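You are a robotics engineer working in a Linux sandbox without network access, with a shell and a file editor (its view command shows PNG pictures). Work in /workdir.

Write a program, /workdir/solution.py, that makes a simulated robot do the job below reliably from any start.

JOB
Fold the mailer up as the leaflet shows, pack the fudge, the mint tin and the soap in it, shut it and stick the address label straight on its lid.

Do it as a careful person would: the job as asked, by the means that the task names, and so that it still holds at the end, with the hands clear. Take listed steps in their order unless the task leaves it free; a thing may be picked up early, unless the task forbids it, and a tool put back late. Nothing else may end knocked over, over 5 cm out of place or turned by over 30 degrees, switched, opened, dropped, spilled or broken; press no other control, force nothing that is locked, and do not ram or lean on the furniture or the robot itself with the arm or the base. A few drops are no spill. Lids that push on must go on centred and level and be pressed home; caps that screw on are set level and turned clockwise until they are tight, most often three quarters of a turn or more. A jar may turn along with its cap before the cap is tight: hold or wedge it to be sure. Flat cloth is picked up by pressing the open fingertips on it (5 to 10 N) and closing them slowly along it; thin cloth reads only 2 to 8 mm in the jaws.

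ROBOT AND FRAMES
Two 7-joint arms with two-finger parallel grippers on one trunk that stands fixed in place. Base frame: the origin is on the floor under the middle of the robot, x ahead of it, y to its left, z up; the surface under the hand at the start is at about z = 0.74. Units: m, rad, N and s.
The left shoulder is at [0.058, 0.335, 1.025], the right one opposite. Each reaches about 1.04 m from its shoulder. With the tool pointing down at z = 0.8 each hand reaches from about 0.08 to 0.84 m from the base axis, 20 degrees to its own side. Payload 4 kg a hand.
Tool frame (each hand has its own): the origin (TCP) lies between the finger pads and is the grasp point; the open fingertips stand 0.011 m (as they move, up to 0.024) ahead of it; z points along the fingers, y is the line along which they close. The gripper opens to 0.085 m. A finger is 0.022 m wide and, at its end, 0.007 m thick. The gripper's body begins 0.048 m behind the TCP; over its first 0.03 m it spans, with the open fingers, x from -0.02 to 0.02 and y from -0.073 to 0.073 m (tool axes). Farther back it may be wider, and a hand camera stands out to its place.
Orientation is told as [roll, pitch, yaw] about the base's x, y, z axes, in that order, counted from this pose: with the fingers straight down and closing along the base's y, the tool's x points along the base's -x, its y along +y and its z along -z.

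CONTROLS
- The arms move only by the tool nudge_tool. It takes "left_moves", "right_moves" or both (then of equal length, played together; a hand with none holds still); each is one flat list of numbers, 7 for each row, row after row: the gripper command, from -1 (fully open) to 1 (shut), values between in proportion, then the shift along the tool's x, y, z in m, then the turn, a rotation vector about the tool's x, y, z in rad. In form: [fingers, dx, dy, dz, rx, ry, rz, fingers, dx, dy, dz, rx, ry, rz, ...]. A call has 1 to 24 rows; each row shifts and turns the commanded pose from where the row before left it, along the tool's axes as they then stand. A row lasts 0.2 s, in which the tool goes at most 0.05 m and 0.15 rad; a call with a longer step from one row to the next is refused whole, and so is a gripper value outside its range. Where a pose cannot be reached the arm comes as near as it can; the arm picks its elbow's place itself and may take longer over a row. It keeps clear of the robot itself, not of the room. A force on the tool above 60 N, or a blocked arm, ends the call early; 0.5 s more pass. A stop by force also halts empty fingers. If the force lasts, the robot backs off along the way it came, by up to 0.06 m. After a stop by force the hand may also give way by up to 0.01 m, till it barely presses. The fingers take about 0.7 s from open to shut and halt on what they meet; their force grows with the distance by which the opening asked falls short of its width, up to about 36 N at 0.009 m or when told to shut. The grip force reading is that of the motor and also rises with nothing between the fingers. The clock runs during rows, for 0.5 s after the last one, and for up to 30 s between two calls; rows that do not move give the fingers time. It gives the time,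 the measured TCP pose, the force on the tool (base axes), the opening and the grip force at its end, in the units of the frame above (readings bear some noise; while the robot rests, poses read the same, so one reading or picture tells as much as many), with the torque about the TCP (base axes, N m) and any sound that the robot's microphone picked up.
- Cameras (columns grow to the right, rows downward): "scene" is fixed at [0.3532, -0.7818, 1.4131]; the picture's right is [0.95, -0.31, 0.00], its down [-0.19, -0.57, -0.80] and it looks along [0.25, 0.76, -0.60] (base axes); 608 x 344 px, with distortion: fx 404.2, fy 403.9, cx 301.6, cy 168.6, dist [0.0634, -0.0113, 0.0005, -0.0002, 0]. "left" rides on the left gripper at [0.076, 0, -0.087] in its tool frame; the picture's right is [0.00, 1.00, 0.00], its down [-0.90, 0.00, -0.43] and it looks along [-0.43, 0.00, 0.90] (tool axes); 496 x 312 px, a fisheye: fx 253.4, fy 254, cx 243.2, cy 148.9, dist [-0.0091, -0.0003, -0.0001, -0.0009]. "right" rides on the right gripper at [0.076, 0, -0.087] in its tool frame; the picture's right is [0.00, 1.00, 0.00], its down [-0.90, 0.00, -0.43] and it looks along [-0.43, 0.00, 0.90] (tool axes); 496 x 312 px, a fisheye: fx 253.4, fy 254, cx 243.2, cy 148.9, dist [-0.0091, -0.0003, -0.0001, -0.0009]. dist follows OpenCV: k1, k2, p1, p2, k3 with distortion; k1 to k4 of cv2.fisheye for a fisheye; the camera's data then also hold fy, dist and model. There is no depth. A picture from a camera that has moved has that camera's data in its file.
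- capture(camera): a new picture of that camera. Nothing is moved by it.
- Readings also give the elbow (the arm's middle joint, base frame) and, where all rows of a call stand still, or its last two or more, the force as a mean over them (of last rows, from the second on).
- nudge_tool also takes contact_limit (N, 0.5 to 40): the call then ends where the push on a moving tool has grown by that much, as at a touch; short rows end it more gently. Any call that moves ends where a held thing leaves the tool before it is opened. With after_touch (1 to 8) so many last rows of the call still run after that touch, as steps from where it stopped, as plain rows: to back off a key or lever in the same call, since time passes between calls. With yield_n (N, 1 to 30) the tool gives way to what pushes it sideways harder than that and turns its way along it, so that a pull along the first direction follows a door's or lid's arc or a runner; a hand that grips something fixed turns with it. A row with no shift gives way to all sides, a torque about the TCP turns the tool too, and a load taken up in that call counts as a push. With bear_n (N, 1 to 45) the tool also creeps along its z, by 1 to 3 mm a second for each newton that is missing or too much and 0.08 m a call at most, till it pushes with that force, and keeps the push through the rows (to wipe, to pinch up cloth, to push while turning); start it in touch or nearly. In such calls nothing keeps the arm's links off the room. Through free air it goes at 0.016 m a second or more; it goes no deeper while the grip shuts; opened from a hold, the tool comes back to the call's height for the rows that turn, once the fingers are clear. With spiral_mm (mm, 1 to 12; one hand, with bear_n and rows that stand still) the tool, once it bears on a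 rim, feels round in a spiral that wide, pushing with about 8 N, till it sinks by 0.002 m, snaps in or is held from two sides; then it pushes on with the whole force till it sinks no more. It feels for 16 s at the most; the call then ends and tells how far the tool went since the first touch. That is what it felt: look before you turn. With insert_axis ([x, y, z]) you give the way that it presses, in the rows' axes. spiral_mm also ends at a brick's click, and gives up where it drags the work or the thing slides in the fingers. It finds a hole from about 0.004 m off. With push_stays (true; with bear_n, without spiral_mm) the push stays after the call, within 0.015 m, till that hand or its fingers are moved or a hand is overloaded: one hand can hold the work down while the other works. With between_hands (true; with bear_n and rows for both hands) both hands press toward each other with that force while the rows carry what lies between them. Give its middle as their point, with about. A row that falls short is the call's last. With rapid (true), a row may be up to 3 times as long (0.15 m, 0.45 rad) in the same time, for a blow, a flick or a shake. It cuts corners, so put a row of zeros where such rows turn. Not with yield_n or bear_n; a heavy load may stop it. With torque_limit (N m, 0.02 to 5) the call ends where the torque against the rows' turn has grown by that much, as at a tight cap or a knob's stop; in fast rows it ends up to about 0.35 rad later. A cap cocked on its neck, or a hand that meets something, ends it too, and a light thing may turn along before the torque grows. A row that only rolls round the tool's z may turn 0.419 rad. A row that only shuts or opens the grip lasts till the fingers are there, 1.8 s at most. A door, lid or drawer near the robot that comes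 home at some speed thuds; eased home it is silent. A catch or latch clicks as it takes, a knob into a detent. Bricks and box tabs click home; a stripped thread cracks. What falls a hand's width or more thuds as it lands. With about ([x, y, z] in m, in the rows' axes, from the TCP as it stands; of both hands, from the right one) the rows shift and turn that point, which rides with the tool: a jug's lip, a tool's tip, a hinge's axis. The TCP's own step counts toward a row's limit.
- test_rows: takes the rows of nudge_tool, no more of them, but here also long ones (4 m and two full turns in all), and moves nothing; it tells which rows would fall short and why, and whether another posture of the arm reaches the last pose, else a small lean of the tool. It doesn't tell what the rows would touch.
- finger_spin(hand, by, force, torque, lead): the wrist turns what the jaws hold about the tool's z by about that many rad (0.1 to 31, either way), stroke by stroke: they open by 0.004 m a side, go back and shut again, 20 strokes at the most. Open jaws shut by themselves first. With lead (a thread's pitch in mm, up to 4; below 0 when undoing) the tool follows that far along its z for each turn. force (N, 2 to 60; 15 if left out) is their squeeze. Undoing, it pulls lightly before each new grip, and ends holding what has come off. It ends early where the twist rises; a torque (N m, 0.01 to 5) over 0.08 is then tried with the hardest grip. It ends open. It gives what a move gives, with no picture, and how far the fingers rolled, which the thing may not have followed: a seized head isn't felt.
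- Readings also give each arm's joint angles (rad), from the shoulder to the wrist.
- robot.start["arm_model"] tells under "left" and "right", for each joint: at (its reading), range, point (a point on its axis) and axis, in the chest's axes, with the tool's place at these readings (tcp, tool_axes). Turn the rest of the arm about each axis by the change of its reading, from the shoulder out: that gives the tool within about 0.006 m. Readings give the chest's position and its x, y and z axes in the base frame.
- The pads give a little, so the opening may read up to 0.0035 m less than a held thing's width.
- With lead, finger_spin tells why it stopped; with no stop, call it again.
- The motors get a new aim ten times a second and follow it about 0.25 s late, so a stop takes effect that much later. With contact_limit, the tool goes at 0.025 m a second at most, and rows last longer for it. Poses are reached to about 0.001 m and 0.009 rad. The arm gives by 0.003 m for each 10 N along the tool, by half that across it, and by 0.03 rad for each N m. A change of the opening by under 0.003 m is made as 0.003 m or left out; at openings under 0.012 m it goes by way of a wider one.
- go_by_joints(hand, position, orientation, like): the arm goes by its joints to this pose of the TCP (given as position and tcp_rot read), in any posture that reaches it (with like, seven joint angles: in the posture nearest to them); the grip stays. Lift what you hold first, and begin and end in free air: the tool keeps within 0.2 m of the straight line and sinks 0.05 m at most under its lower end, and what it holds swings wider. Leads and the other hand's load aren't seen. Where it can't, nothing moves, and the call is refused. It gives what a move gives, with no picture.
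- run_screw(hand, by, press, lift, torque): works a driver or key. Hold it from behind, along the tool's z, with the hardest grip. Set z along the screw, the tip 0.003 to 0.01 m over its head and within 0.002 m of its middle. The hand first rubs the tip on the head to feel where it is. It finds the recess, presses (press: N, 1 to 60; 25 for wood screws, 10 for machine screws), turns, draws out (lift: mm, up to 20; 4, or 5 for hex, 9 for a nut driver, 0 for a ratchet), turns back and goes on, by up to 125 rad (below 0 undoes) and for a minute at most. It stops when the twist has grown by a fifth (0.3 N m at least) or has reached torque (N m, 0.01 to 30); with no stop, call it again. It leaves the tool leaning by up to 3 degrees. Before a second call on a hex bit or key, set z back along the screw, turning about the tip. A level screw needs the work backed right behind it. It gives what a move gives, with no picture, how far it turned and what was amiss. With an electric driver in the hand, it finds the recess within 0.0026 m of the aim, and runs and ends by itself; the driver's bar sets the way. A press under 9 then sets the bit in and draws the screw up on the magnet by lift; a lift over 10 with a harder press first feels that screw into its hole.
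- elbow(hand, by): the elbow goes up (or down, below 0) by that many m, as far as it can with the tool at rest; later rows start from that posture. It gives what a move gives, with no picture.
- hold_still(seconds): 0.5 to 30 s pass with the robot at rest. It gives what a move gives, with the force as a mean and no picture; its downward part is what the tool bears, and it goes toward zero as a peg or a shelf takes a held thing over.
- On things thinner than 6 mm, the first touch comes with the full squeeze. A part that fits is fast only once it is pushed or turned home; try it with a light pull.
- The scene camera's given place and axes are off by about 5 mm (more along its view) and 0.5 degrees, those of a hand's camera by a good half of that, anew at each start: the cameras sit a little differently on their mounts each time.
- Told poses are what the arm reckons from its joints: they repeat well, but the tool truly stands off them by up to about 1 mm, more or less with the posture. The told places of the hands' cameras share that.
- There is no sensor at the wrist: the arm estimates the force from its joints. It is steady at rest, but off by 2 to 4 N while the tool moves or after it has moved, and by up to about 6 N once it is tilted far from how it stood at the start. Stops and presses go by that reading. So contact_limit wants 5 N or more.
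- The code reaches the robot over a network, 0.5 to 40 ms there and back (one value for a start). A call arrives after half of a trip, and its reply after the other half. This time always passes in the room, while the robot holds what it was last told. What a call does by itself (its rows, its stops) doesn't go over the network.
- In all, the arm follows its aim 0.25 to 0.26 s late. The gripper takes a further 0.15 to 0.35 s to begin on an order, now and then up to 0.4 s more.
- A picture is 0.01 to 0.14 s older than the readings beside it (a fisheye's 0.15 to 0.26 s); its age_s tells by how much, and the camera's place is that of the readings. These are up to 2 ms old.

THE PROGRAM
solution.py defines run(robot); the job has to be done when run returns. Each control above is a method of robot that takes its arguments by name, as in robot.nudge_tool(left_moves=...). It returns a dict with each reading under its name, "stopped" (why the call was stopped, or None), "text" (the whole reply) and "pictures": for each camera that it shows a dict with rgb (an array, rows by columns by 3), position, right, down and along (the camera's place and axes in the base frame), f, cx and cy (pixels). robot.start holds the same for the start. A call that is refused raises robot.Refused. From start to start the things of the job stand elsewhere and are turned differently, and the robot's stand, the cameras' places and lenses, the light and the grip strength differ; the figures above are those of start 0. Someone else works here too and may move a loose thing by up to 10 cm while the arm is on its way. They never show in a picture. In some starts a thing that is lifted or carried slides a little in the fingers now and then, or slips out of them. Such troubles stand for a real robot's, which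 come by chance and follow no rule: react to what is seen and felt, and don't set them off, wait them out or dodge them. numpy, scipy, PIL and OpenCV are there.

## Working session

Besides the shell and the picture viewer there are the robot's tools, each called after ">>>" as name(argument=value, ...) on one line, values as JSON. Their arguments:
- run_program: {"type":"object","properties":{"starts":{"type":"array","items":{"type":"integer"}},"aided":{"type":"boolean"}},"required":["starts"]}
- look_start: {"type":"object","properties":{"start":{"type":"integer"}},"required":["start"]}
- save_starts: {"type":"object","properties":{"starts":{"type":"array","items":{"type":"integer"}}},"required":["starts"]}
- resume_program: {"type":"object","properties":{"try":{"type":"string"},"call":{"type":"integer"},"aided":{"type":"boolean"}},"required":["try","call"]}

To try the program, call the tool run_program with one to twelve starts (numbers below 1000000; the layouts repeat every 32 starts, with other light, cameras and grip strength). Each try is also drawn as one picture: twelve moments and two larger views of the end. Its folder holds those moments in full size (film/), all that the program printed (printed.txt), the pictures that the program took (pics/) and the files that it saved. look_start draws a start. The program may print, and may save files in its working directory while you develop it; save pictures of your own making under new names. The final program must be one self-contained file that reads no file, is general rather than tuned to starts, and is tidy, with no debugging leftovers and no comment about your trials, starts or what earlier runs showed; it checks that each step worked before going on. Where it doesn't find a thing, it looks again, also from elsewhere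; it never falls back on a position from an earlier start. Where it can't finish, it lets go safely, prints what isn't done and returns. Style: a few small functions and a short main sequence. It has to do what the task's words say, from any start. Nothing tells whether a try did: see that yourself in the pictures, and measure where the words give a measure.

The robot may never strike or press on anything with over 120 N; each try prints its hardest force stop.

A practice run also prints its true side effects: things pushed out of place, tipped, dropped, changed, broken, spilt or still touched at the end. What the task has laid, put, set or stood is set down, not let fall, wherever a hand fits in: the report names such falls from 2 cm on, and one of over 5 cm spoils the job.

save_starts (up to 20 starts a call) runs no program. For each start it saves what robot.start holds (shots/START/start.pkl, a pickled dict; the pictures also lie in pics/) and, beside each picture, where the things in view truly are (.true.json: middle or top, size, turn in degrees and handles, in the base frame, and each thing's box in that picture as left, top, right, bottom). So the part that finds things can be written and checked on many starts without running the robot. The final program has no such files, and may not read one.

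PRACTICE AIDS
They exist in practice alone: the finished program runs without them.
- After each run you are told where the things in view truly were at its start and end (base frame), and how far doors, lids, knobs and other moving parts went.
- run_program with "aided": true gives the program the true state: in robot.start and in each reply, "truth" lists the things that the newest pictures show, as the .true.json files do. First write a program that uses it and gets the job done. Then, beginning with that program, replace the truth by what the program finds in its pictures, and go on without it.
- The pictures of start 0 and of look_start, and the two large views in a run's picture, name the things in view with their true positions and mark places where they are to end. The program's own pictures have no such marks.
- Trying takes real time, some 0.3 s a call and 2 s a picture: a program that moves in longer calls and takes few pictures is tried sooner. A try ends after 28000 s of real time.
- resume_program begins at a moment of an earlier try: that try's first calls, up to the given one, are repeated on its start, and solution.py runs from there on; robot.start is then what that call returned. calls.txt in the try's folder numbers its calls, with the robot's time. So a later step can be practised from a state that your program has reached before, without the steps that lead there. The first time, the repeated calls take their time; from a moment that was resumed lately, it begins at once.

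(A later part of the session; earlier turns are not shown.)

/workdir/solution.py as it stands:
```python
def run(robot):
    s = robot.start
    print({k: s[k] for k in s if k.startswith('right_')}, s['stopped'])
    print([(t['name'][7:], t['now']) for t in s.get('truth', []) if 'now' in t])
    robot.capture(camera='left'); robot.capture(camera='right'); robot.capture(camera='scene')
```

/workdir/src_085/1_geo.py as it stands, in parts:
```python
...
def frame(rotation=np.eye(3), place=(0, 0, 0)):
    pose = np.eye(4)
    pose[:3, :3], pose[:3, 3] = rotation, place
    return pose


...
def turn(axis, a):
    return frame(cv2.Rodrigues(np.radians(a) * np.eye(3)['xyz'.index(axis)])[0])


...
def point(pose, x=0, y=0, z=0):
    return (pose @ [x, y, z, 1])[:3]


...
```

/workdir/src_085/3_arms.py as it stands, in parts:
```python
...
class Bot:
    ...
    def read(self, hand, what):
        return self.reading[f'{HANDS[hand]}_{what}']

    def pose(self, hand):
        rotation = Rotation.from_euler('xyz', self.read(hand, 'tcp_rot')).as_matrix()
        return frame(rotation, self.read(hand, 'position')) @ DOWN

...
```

View /workdir/v/a.png

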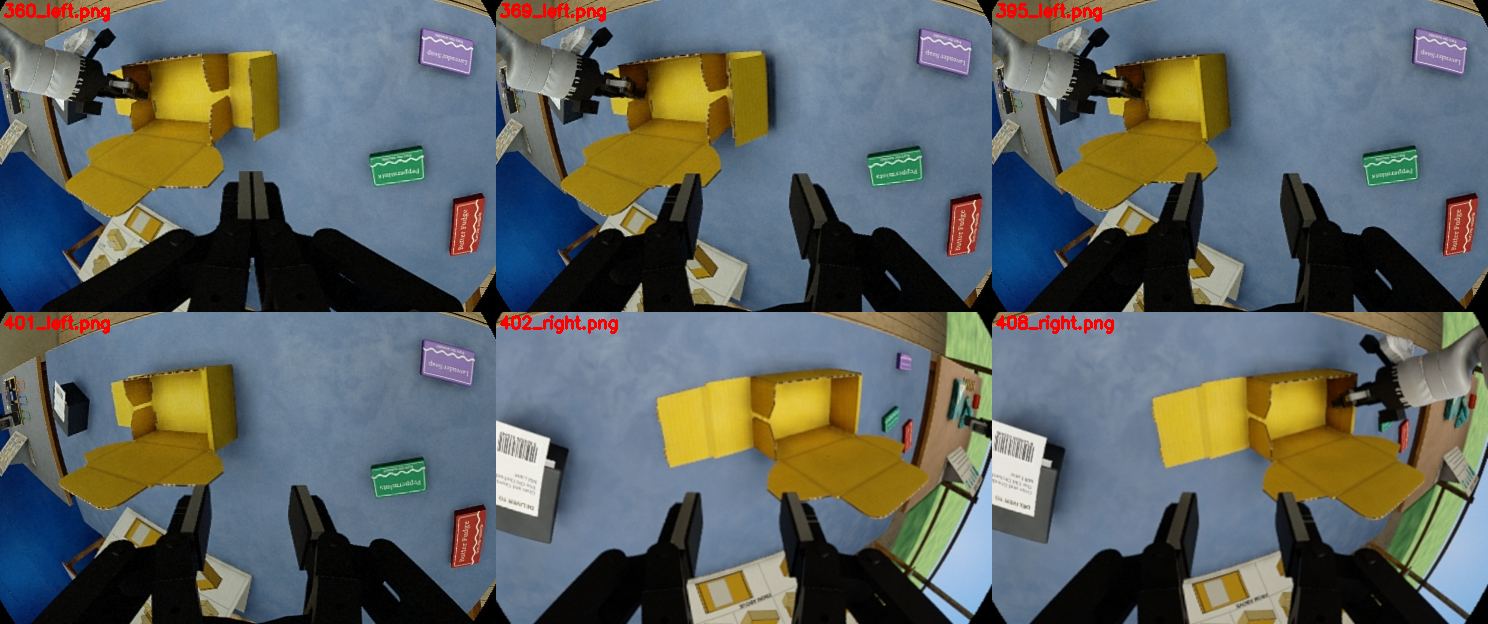

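>>> resume_program(try="085_start407", call=363, aided=true)

```text
start 407: the program ran to its end; ended at 619 s after 3 calls; force stops 1, the hardest at 60 N; side effects: post box right inner is still touched; post box left side is still touched; post box left inner is still touched; picture: runs/086_start407/film.png
truly, at the start (base frame, m): mailer middle [0.607, -0.022, 0.741], turned 56.0 degrees; fudge middle [0.747, 0.353, 0.748], turned -156.0 degrees; mailer inside top [0.603, -0.019, 0.743], turned 56.0 degrees; mint tin middle [0.533, 0.402, 0.748], turned -68.0 degrees; soap middle [0.448, 0.457, 0.748], turned -89.0 degrees; address label middle [0.523, -0.341, 0.816], turned -119.0 degrees; mailer left back ear middle [0.462, -0.071, 0.741], turned to 0.0 degrees (shut 90.0, open 0.0); mailer left wall top middle [0.511, -0.163, 0.741], turned to 0.0 degrees (shut 90.0, open 0.0); mailer left outer wall middle [0.532, -0.132, 0.741], turned to -0.0 degrees (shut 90.0, open 0.0); mailer left inner wall middle [0.49, -0.194, 0.741], turned to 0.0 degrees (shut 90.0, open 0.0); mailer left lid wing middle [0.39, -0.011, 0.741], turned to 0.0 degrees (shut 90.0, open 0.0); mailer right lid wing middle [0.516, 0.176, 0.741], turned to 0.0 degrees (shut 90.0, open 0.0); mailer back wall middle [0.529, 0.031, 0.741], turned to -0.0 degrees (shut 90.0, open 0.0); mailer tuck flap middle [0.38, 0.132, 0.741], turned to -0.0 degrees (shut 90.0, open 0.0); mailer left front ear middle [0.615, -0.174, 0.741], turned to -0.0 degrees (shut 90.0, open 0.0); mailer lid middle [0.453, 0.082, 0.741], turned to -0.0 degrees (shut 90.0, open 0.0)
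truly, at the end (base frame, m): mailer middle [0.525, 0.099, 0.742], turned -85.0 degrees; fudge middle [0.657, 0.617, 0.748], turned -156.0 degrees; mailer inside top [0.529, 0.099, 0.743], turned -85.0 degrees; mint tin middle [0.584, 0.461, 0.748], turned -68.0 degrees; soap middle [0.417, 0.498, 0.748], turned -89.0 degrees; address label middle [0.523, -0.341, 0.816], turned -119.0 degrees; mailer left inner wall middle [0.517, 0.191, 0.776], turned to 88.6 degrees (shut 90.0, open 0.0); mailer left outer wall middle [0.517, 0.197, 0.776], turned to 90.0 degrees (shut 90.0, open 0.0); mailer left wall top middle [0.517, 0.194, 0.81], turned to 91.9 degrees (shut 90.0, open 0.0); mailer left front ear middle [0.485, 0.191, 0.774], turned to 89.6 degrees (shut 90.0, open 0.0); mailer left back ear middle [0.55, 0.197, 0.775], turned to 89.6 degrees (shut 90.0, open 0.0); mailer right inner wall middle [0.539, -0.083, 0.777], turned to 62.6 degrees (shut 90.0, open 0.0); mailer right wall top middle [0.538, -0.071, 0.743], turned to 11.4 degrees (shut 90.0, open 0.0); mailer left lid wing middle [0.576, 0.216, 0.868], turned to 0.1 degrees (shut 90.0, open 0.0); mailer right outer wall middle [0.535, -0.033, 0.742], turned to 0.9 degrees (shut 90.0, open 0.0); mailer front wall middle [0.467, 0.094, 0.776], turned to 91.1 degrees (shut 90.0, open 0.0)
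truly, parts that move: mailer left back ear turns from 90 (shut) to 0 (open) degrees: 0 at the start, -17.8 to 152.8 on the way, 89.6 at the end; mailer left wall top turns from 90 (shut) to 0 (open) degrees: 0 at the start, 0 to 94 on the way, 91.9 at the end; mailer left outer wall turns from 90 (shut) to 0 (open) degrees: -0 at the start, -0 to 90.5 on the way, 90 at the end; mailer left inner wall turns from 90 (shut) to 0 (open) degrees: 0 at the start, 0 to 154.5 on the way, 88.6 at the end; mailer left lid wing turns from 90 (shut) to 0 (open) degrees: 0 at the start, 0 to 0.1 on the way, 0.1 at the end; mailer right lid wing turns from 90 (shut) to 0 (open) degrees: 0 at the start, 0 to 0.1 on the way, 0.1 at the end; mailer back wall turns from 90 (shut) to 0 (open) degrees: -0 at the start, -0.1 to 143.3 on the way, 89.3 at the end; mailer tuck flap turns from 90 (shut) to 0 (open) degrees: -0 at the start, -0 to -0 on the way, 0 at the end
{'right_position': [0.5398, -0.0986, 0.8267], 'right_tcp_rot': [-0.009, 0.002, 0.071], 'right_ft_force': [1.4, 1.8, -0.9], 'right_ft_torque': [-0.6, 0.28, 0.24], 'right_opening': 0.0, 'right_grip_force': 21.0, 'right_joint angles': [-0.019, 0.96, -0.913, 1.466, 0.81, 1.124, 2.164], 'right_elbow': [0.4021, -0.345, 1.2699]} stopped in row 11 (right hand): the force on the tool passed its limit at 60 N (the readings are from after the stop); the commanded pose is now the measured one
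[('left inner wall', 88.6), ('left outer wall', 90.0), ('left wall top', 91.9), ('left front ear', 89.6), ('left back ear', 89.6), ('right inner wall', 62.7), ('right wall top', 11.4), ('left lid wing', 0.1), ('right outer wall', 0.8), ('front wall', 91.1)]
```

```bash
cd /workdir && ./mk2 final >/dev/null && cat >> solution.py <<'E'
def run(robot):
    np.set_printoptions(precision=1, suppress=True)
    bot = Bot(robot); bot.opening = {LEFT: 0, RIGHT: 0}; L = 0.0653
    rel = lambda a, r: tip(r * cos(a) + 0.0075, 0, r * sin(a) - 0.0022, 0)
    now = bot.pose(RIGHT); yaw = np.degrees(bot.read(RIGHT, 'tcp_rot')[2])
    flat = frame((turn('z', yaw) @ DOWN)[:3, :3], point(now))
    hinge = up(flat @ inv(rel(0, L + 0.008)), -0.001); bot.aim[RIGHT] = up(flat, -0.0036)
    T = {t['name']: t for t in robot.start['truth']}; print(T['mailer']['centre'], T['mailer']['yaw'], point(hinge) * 1000, yaw)
    arc = np.degrees(np.r_[0, 0, np.arange(0.01, L * 1.5, 0.015)] / L)
    W = [(0, L + 0.008), (0, L)] + [(a, L - np.interp(a, [20, 70], [0.007, 0.004])) for a in (*arc, 90)]
    for i, j in ((0, 7), (7, 8), (8, 9), (9, 10), (10, 11)):
        bot.go(RIGHT, *[hinge @ rel(*w) for w in W[i:j]])
        T = {t['name']: t for t in bot.reading['truth']}
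        print(round(W[j - 1][0]), bot.read(RIGHT, 'ft_force'), bot.read(LEFT, 'ft_force'), (point(bot.pose(RIGHT)) - point(bot.aim[RIGHT])) * 1000, T['mailer']['centre'], [T.get('mailer right ' + n, {}).get('now') for n in ('inner wall', 'wall top', 'outer wall')])
E
```

```text
(no output)
```

>>> resume_program(try="085_start407", call=362, aided=true)

```text
start 407: the program ran to its end; ended at 620 s after 5 calls; force stops 0; side effects: post box right inner is still touched; post box left side is still touched; post box left inner is still touched; picture: runs/087_start407/film.png
truly, at the start (base frame, m): mailer middle [0.607, -0.022, 0.741], turned 56.0 degrees; fudge middle [0.747, 0.353, 0.748], turned -156.0 degrees; mailer inside top [0.603, -0.019, 0.743], turned 56.0 degrees; mint tin middle [0.533, 0.402, 0.748], turned -68.0 degrees; soap middle [0.448, 0.457, 0.748], turned -89.0 degrees; address label middle [0.523, -0.341, 0.816], turned -119.0 degrees; mailer left back ear middle [0.462, -0.071, 0.741], turned to 0.0 degrees (shut 90.0, open 0.0); mailer left wall top middle [0.511, -0.163, 0.741], turned to 0.0 degrees (shut 90.0, open 0.0); mailer left outer wall middle [0.532, -0.132, 0.741], turned to -0.0 degrees (shut 90.0, open 0.0); mailer left inner wall middle [0.49, -0.194, 0.741], turned to 0.0 degrees (shut 90.0, open 0.0); mailer left lid wing middle [0.39, -0.011, 0.741], turned to 0.0 degrees (shut 90.0, open 0.0); mailer right lid wing middle [0.516, 0.176, 0.741], turned to 0.0 degrees (shut 90.0, open 0.0); mailer back wall middle [0.529, 0.031, 0.741], turned to -0.0 degrees (shut 90.0, open 0.0); mailer tuck flap middle [0.38, 0.132, 0.741], turned to -0.0 degrees (shut 90.0, open 0.0); mailer left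 front ear middle [0.615, -0.174, 0.741], turned to -0.0 degrees (shut 90.0, open 0.0); mailer lid middle [0.453, 0.082, 0.741], turned to -0.0 degrees (shut 90.0, open 0.0)
truly, at the end (base frame, m): mailer middle [0.525, 0.099, 0.742], turned -85.0 degrees; fudge middle [0.657, 0.617, 0.748], turned -156.0 degrees; mailer inside top [0.529, 0.099, 0.743], turned -85.0 degrees; mint tin middle [0.584, 0.461, 0.748], turned -68.0 degrees; soap middle [0.417, 0.498, 0.748], turned -89.0 degrees; address label middle [0.523, -0.341, 0.816], turned -119.0 degrees; mailer left inner wall middle [0.517, 0.19, 0.776], turned to 88.5 degrees (shut 90.0, open 0.0); mailer left outer wall middle [0.517, 0.196, 0.776], turned to 90.2 degrees (shut 90.0, open 0.0); mailer left wall top middle [0.517, 0.193, 0.81], turned to 91.9 degrees (shut 90.0, open 0.0); mailer left front ear middle [0.485, 0.191, 0.774], turned to 89.8 degrees (shut 90.0, open 0.0); mailer left back ear middle [0.55, 0.196, 0.775], turned to 89.8 degrees (shut 90.0, open 0.0); mailer right inner wall middle [0.539, -0.078, 0.777], turned to 73.3 degrees (shut 90.0, open 0.0); mailer right wall top middle [0.538, -0.072, 0.742], turned to 11.8 degrees (shut 90.0, open 0.0); mailer right outer wall middle [0.535, -0.034, 0.741], turned to -0.0 degrees (shut 90.0, open 0.0); mailer right lid wing middle [0.594, -0.009, 0.868], turned to 0.1 degrees (shut 90.0, open 0.0); mailer left lid wing middle [0.576, 0.216, 0.868], turned to 0.1 degrees (shut 90.0, open 0.0)
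truly, parts that move: mailer left back ear turns from 90 (shut) to 0 (open) degrees: 0 at the start, -17.8 to 152.8 on the way, 89.8 at the end; mailer left wall top turns from 90 (shut) to 0 (open) degrees: 0 at the start, 0 to 94 on the way, 91.9 at the end; mailer left outer wall turns from 90 (shut) to 0 (open) degrees: -0 at the start, -0 to 90.5 on the way, 90.2 at the end; mailer left inner wall turns from 90 (shut) to 0 (open) degrees: 0 at the start, 0 to 154.5 on the way, 88.5 at the end; mailer left lid wing turns from 90 (shut) to 0 (open) degrees: 0 at the start, 0 to 0.1 on the way, 0.1 at the end; mailer right lid wing turns from 90 (shut) to 0 (open) degrees: 0 at the start, 0 to 0.1 on the way, 0.1 at the end; mailer back wall turns from 90 (shut) to 0 (open) degrees: -0 at the start, -0.1 to 143.3 on the way, 89.3 at the end; mailer tuck flap turns from 90 (shut) to 0 (open) degrees: -0 at the start, -0 to -0 on the way, 0 at the end
[0.524, 0.095, 0.742] -86.0 [537.2 -80.5 740.6] 4.068000345428844
35 [3.1, -7.7, -2.1] [-1.5, 3.4, 6.4] [ 1.  -3.9  0.2] [0.524, 0.098, 0.742] [12.3, 12.4, None]
48 [1.1, -4.8, 1.1] [-1.1, 4.3, 7.5] [ 1.1 -3.5  0.7] [0.524, 0.098, 0.741] [22.4, 17.3, None]
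61 [0.8, -8.2, 4.6] [-0.9, 4.6, 7.4] [ 1.3 -3.8  2.2] [0.525, 0.099, 0.741] [35.4, 16.9, None]
75 [2.4, -5.5, 6.8] [-0.8, 4.5, 7.5] [ 1.  -3.4  4.3] [0.525, 0.099, 0.741] [53.2, 12.6, -0.0]
90 [1.5, -1.6, 5.5] [-0.5, 4.2, 7.7] [ 1.3 -0.   3.7] [0.525, 0.099, 0.741] [73.3, 11.8, -0.0]
```

```bash
cd /workdir && ls && wc -l src/*
```

```text
base.py
chk.py
clear.py
col.py
dev.py
e1.py
e10.py
e2.py
e3.py
e4.py
e5.py
e6.py
e7.py
e8.py
e9.py
e_label1_full.py
e_label2.py
e_pack.py
ed.py
ev.py
ev2.py
final_082.py
final_085.py
fo.py
hook.py
last.py
lg
lg2
log.txt
map32.py
mg.py
mk
mk2
mock.py
mock2.py
model.py
mv
mv0.py
off.py
outline.py
pics
rl.py
runs
sh2.py
sheet.py
shots
shots.pkl
solution.py
src
src_055
src_056
src_062
src_064
src_078
src_082
src_084
src_085
st1.py
start0
t1.py
t10.py
t11.py
t12.py
t13.py
t14.py
t15.py
t16.py
t17.py
t18.py
t19.py
t2.py
t20.py
t21.py
t22.py
t23.py
t3.py
t4.py
t5.py
t6.py
t7.py
t8.py
t9.py
v
view.py
x1.py
x2.py
  141 src/1_geo.py
  160 src/2_see.py
  178 src/3_arms.py
  221 src/4_lay.py
  240 src/5_fold.py
   44 src/6_pack.py
   99 src/7_shut.py
  112 src/8_label.py
   31 src/9_main.py
 1226 total
```

```bash
cd /workdir && cat src/3_arms.py src/8_label.py src/9_main.py
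```

```text
# ---------------------------------------------------------------- moving

OPEN, SHUT = 0.085, 0.0
DOWN = turn('y', 180)
SHOULDER = np.array([0.058, 0.335, 1.025])
POSTURE = [-0.3, 0.4, -0.7, 1.3, 0.3, 1.6, 2.6]


def tip_ahead(opening):
    """How far the fingertips stand ahead of the TCP."""
    return np.sqrt(0.0575 ** 2 - (opening / 2 - 0.0057) ** 2) - 0.033


def tip(x=0, y=0, z=0, spin=0, lean_x=0, lean_y=0, opening=SHUT):
    """The tool's pose with the fingertips at x, y, z and the wrist leaning toward X and Y.

    With no spin the fingers close along X and the camera is on the -Y side."""
    return (shift(x, y, z) @ turn('x', -lean_y) @ turn('y', lean_x) @ turn('z', spin + 90) @ DOWN
            @ shift(z=-tip_ahead(opening)))


def back(pose, by):
    return pose @ shift(z=-by)


def up(pose, by):
    return shift(z=by) @ pose


def spun(pose, by):
    return frame((turn('z', by) @ pose)[:3, :3], point(pose))


def spin_of(hand, pose):
    """The pose's spin, within the range of this hand's wrist."""
    return -hand * wrap(-hand * np.degrees(np.arctan2(-pose[1, 0] - pose[0, 1], pose[1, 1] - pose[0, 0])), -70)


def path(hand, start, goal, step):
    """Poses from start to goal, at most step m apart, that spin the wrist the way round that it can go."""
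    by = spin_of(hand, goal) - spin_of(hand, start)
    if abs(by) > 100:
        halfway = spun(blend(start, spun(goal, -by), 0.5), by / 2)
        return path(hand, start, halfway, step) + path(hand, halfway, goal, step)
    length, angle = norm(point(goal) - point(start)), norm(twist(start, goal))
    count = int(np.ceil(max(1, length / step, angle / min(0.145, 8 * step))))
    return [blend(start, goal, (i + 1) / count) for i in range(count)]


def stretch(hand, pose):
    """How far the wrist is from the shoulder at this pose."""
    return norm(point(pose, z=-0.3095) - SHOULDER * [1, -hand, 1])


def leaning(hand, pose):
    """The pose with the wrist leaning toward the shoulder, about the fingertips, as far as the reach needs."""
    pivot = point(pose, z=0.022)
    out = (pivot - SHOULDER * [1, -hand, 1]) * [1, 1, 0]
    tilt = np.cross(out, [0, 0, 1]) / norm(out) * max(stretch(hand, pose) - 0.69, 0) / 0.32
    return frame(cv2.Rodrigues(tilt)[0], pivot) @ shift(*-pivot) @ pose


def overview(hand, x=0.3):
    return on_table(0.43, 0.03) @ tip(hand * x, 0, 0.46, lean_y=-5)


class Bot:
    """The robot, with what it was last told and what it knows of the mailer."""

    def __init__(self, robot):
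        self.robot, self.reading, self.heard = robot, robot.start, ''
        self.aim = {hand: self.pose(hand) for hand in HANDS}
        self.opening = dict.fromkeys(HANDS, OPEN)
        self.mounts, self.mailer = {}, {}
        self.taken = {}  # for a hand that carries something, the pose at which it took it
        self.edge = self.end = self.feeder = None  # x of the table's near edge, y of its left end and of the feeder's
        self.flat_place = self.far_place = self.place = self.packing_place = None  # where the mailer is worked on

    @property
    def box(self):
        return on_table(self.mailer['x'], self.mailer['y'], self.mailer['yaw'])

    def note(self, reading):
        self.reading = reading
        self.heard += ' '.join(re.findall(r'heard:.*', reading['text']))

    def read(self, hand, what):
        return self.reading[f'{HANDS[hand]}_{what}']

    def pose(self, hand):
        rotation = Rotation.from_euler('xyz', self.read(hand, 'tcp_rot')).as_matrix()
        return frame(rotation, self.read(hand, 'position')) @ DOWN

    def rows(self, hand, way, step):
        """Cut a way of poses and openings into (opening, pose) rows."""
        rows = [(self.opening[hand], self.aim[hand])]
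        for goal in way:
            opening, last = rows[-1]
            rows += [(goal, last)] if np.isscalar(goal) else [(opening, pose) for pose in path(hand, last, goal, step)]
        return rows[1:]

    def play(self, rows):
        """Send as many rows as a call takes. Returns how many are done."""
        count, moves = min(24, max(map(len, rows.values()))), {}
        for hand, own in rows.items():
            moves[HANDS[hand] + '_moves'] = numbers = []
            for i in range(count):
                self.opening[hand], goal = own[i] if i < len(own) else (self.opening[hand], self.aim[hand])
                row = np.round([*point(inv(self.aim[hand]) @ goal), *twist(self.aim[hand], goal)], 4)
                numbers += [float(1 - 2 * self.opening[hand] / OPEN), *row.tolist()]
                self.aim[hand] = self.aim[hand] @ frame(cv2.Rodrigues(row[3:])[0], row[:3])
        self.note(self.robot.nudge_tool(**moves))
        text, stopped = self.reading['text'], self.reading['stopped']
        for hand in rows:
            if stopped or f'{HANDS[hand]} hand out of reach' in text:
                self.aim[hand] = self.pose(hand)
        if any(float(by) > 0.015 for by in re.findall(r'short by ([\d.]+) m', text)):
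            raise Failed('a pose is out of reach')
        if stopped and 'left the tool' not in stopped:
            raise Failed(stopped)
        if stopped and self.taken:
            self.taken = {}
            raise Slipped(stopped)
        return int((re.findall(r'stopped in row (\d+)', text) or [count])[0]) - 1 if stopped else count

    def move(self, ways, step=0.04):
        """Move the hands together, each along its way of poses and openings, by step m in a row."""
        todo = {hand: self.rows(hand, way, step) for hand, way in ways.items()}
        while todo:
            done = self.play(todo)
            todo = {hand: [(rows[done][0], pose) for pose in path(hand, self.aim[hand], rows[done][1], 1.05 * step)]
                    + rows[done + 1:] for hand, rows in todo.items() if rows[done:]}

    def go(self, hand, *way, step=0.04):
        self.move({hand: way}, step)

    def wait(self, seconds):
        self.note(self.robot.hold_still(seconds=seconds))

    def views(self, *hands):
        """Pictures from hands that rest in free air, where their aims can be put right, too."""
        self.wait(0.5)
        self.aim.update({hand: blend(self.aim[hand], self.pose(hand), 0.4) for hand in hands or HANDS})
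        return [View(hand, self.robot.capture(camera=HANDS[hand])['pictures'][HANDS[hand]], self.mounts)
                for hand in hands or HANDS]

    def home(self, hand):
        """Go high over the table, with the elbow out and the wrist's whole turn ahead."""
        if np.abs(np.subtract(self.read(hand, 'joint angles'), POSTURE))[[0, 2, 6]].max() < 1.4:
            return self.go(hand, overview(hand))
        angles = Rotation.from_matrix((overview(hand) @ DOWN)[:3, :3]).as_euler('xyz')
        self.reading = self.robot.go_by_joints(hand=HANDS[hand], position=point(overview(hand)).tolist(),
                                               orientation=angles.tolist(), like=POSTURE)
        self.wait(0.5)
        self.aim[hand] = self.pose(hand)

    def perch(self, hand):
        """Where a hand waits beside the mailer, with its camera on it."""
        return on_table(self.mailer['x'], self.mailer['y']) @ tip(hand * 0.25, -0.02, 0.25, 0, hand * 28)

    def park(self, *hands):
        self.move({hand: [self.perch(hand)] for hand in hands or HANDS})

    def look(self, *creases, hands=tuple(HANDS)):
        """Measure where the mailer is, and the angles of these creases."""
        for height in (0, 0.08):
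            self.move({hand: [up(self.perch(hand), height)] for hand in hands})
            views = self.views(*hands)
            state = track(views, 'mailer', self.mailer, creases)
            if state['agreement'] < 0.92:
                again = [track(views, 'mailer', s, creases) for s in (state, find(views, 'mailer', self.mailer)) if s]
                state = best([state, *again], 0.7)
            if state:
                self.mailer = state
                return views
        raise Failed('the mailer is not seen')



# ---------------------------------------------------------------- labelling

LABEL_PLACE = shift(0.02, 0.002, LID_TOP)
LABEL_VIEW = tip(-0.07, 0.02, 0.1, 250, -10)


def by_tab(roll, y=0, z=0, lean=40):
    """The right hand's pose on the label's front edge, in the label's frame."""
    return tip(0, y - 0.037, z, -90, roll, -lean)


def reach_label(bot):
    """Bring the open right hand just above the label's free edge. Returns the label's frame and the hand's roll."""
    for _ in range(4):
        state, views = locate(bot, 'label', RIGHT), []
        for yaw in (120, 210):
            outlook = on_table(state['x'], state['y'], yaw) @ tip(0, 0.06, FEEDER_HEIGHT + 0.1)
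            bot.go(RIGHT, OPEN, leaning(RIGHT, outlook))
            views += bot.views(RIGHT)
        state = best([track(views, 'label', dict(state, yaw=wrap(state['yaw'], -180, 180)))], 0.7)
        log('   label', state, TR.get('address label'))  # DEV
        if state:
            label = up(on_table(**state), FEEDER_HEIGHT)
            roll = max((0, 10, -10, 20, -20, 30), key=lambda roll: min(stretch(RIGHT, label @ by_tab(roll)), 0.285))
            above = label @ by_tab(roll, 0, 0.08)
            bot.go(RIGHT, 0.03, above, label @ by_tab(roll, -0.01, 0.03))
            if near(label_offset(bot, RIGHT, label), 0.008, 8):
                return label, roll
            bot.go(RIGHT, above)
    raise Failed('the label is not seen')


def label_offset(bot, hand, place):
    """How far off this place the hand sees the label lying, as a frame. None if it sees no label there."""
    x, y, z = point(place)
    state = dict(x=x, y=y, z=z - TABLE - FEEDER_HEIGHT, yaw=np.degrees(np.arctan2(place[1, 0], place[0, 0])))
    state = track(bot.views(hand), 'label', state)
    log('   label off', state, point(place) * 1000, (inv(place) @ on_table(**state))[1, 0] * 57.3, [TR['address label'][k] for k in ('centre', 'yaw', 'tilt')] if TR else '')  # DEV
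    return inv(place) @ up(on_table(**state), z - TABLE) if state['agreement'] > 0.35 else None


def near(offset, distance, angle):
    return offset is not None and norm(point(offset)) < distance and abs(offset[1, 0]) < sin(angle)


def peel_label(bot, label, roll):
    """Pinch the label's free edge and peel it off the feeder."""
    pose = label @ by_tab(roll)
    bot.go(RIGHT, back(pose, 0.015), back(pose, 0.015), pose, step=0.01)
    bot.go(RIGHT, 0.016)
    bot.go(RIGHT, SHUT, pose @ shift(y=0.008), pose @ shift(y=0.008), SHUT)
    bot.taken = {RIGHT: pose}
    way = [label @ by_tab(roll, y, z) for y, z in ((0.005, 0.015), (0.007, 0.03), (0.02, 0.06), (0.03, 0.11))]
    bot.go(RIGHT, *way, step=0.005)
    if near(label_offset(bot, RIGHT, label), 0.012, 10):
        raise Slipped('the label is still on the feeder')


def lay_label(bot, roll):
    """Set the hanging label's far edge on the lid and lower the rest, anew until it lies straight."""
    place = aim = bot.box @ LABEL_PLACE
    for last in (False, False, True):
        way = [aim @ by_tab(roll, 0.087 * (1 - cos(a)), 0.087 * sin(a), np.interp(a, [35, 65], [50, 40]))
               for a in (65, 50, 35, 20, 7)]
        bot.go(RIGHT, up(way[0], 0.04), step=0.025)
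        bot.go(RIGHT, *way, step=0.01)
        bot.go(LEFT, OPEN, place @ LABEL_VIEW)
        offset = label_offset(bot, LEFT, place)
        if offset is not None:
            offset[1, 3] = max(offset[1, 3], 0)  # it can slide out of the fingers, but not into them
            if last or near(offset, 0.007, 3.5):
                return aim
            aim = place @ inv(place @ offset) @ aim
        bot.park(LEFT)
        bot.go(RIGHT, *way[::-1], up(way[0], 0.04), step=0.01)
    raise Slipped('the label is not in the hand')


def press_label(bot, y):
    pose = bot.box @ LABEL_PLACE @ tip(0, y, 0, 180, 0, 5, 0.04)
    bot.go(LEFT, 0.04, up(bot.aim[LEFT], 0.03), up(pose, 0.02), up(pose, 0.005))
    bot.go(LEFT, up(pose, -0.012), step=0.004)


def stick_label(bot):
    """The label is pressed on before the fingers let go of it, since its glue holds on to them."""
    try:
        label, roll = reach_label(bot)
        peel_label(bot, label, roll)
        bot.look(hands=[LEFT])
        aim = lay_label(bot, roll)
    except Slipped:
        bot.taken = {}
        bot.go(RIGHT, up(bot.aim[RIGHT], 0.05))
        return False
    press_label(bot, 0.02)
    bot.taken = {}
    bot.go(RIGHT, 0.012, bot.aim[RIGHT] @ shift(y=0.006))
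    bot.go(RIGHT, aim @ by_tab(roll, -0.03, 0.025, 50) @ shift(y=0.006), step=0.005)
    bot.go(RIGHT, aim @ by_tab(roll, -0.05, 0.08), bot.perch(RIGHT))
    for y in (-0.01, -0.038, 0.038):
        press_label(bot, y)
    bot.go(LEFT, up(bot.aim[LEFT], 0.05), OPEN, bot.box @ LABEL_PLACE @ LABEL_VIEW)
    if not near(label_offset(bot, LEFT, bot.box @ LABEL_PLACE), 0.012, 5):
        raise Failed('the label is not stuck on straight')
    return True


def label_mailer(bot):
    until(stick_label, bot)


# ---------------------------------------------------------------- the job

def withdraw(bot):
    """Put back what a hand still carries, let go of the mailer and take the hands clear."""
    for hand in HANDS:
        with contextlib.suppress(Failed, bot.robot.Refused):
            if hand in bot.taken:
                pose = bot.taken.pop(hand)
                bot.go(hand, up(bot.aim[hand], 0.08), up(pose, 0.1), pose, step=0.02)
                bot.go(hand, bot.opening[hand] + 0.025)
            if point(bot.aim[hand])[2] < TABLE + 0.23:
                let_go(bot, hand)
                bot.go(hand, shift(y=-hand * 0.1) @ bot.aim[hand])
            bot.go(hand, overview(hand))


def run(robot):
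    bot = Bot(robot)
    steps = [lay_out, fold_tray, pack_goods, shut_mailer, label_mailer]
    steps = globals().get('STEPS', lambda: steps)()  # DEV
    try:
        while steps:
            steps[0](bot)
            mark(steps[0].__name__)  # DEV
            del steps[0]
    except (Failed, robot.Refused) as why:
        log('FAILED', *[f'{f.name}:{f.lineno}' for f in traceback.extract_tb(sys.exc_info()[2])], why)  # DEV
        print(f'Stopped: {why}. Not done:', ', '.join(step.__name__.replace('_', ' ') for step in steps))
    withdraw(bot)
```

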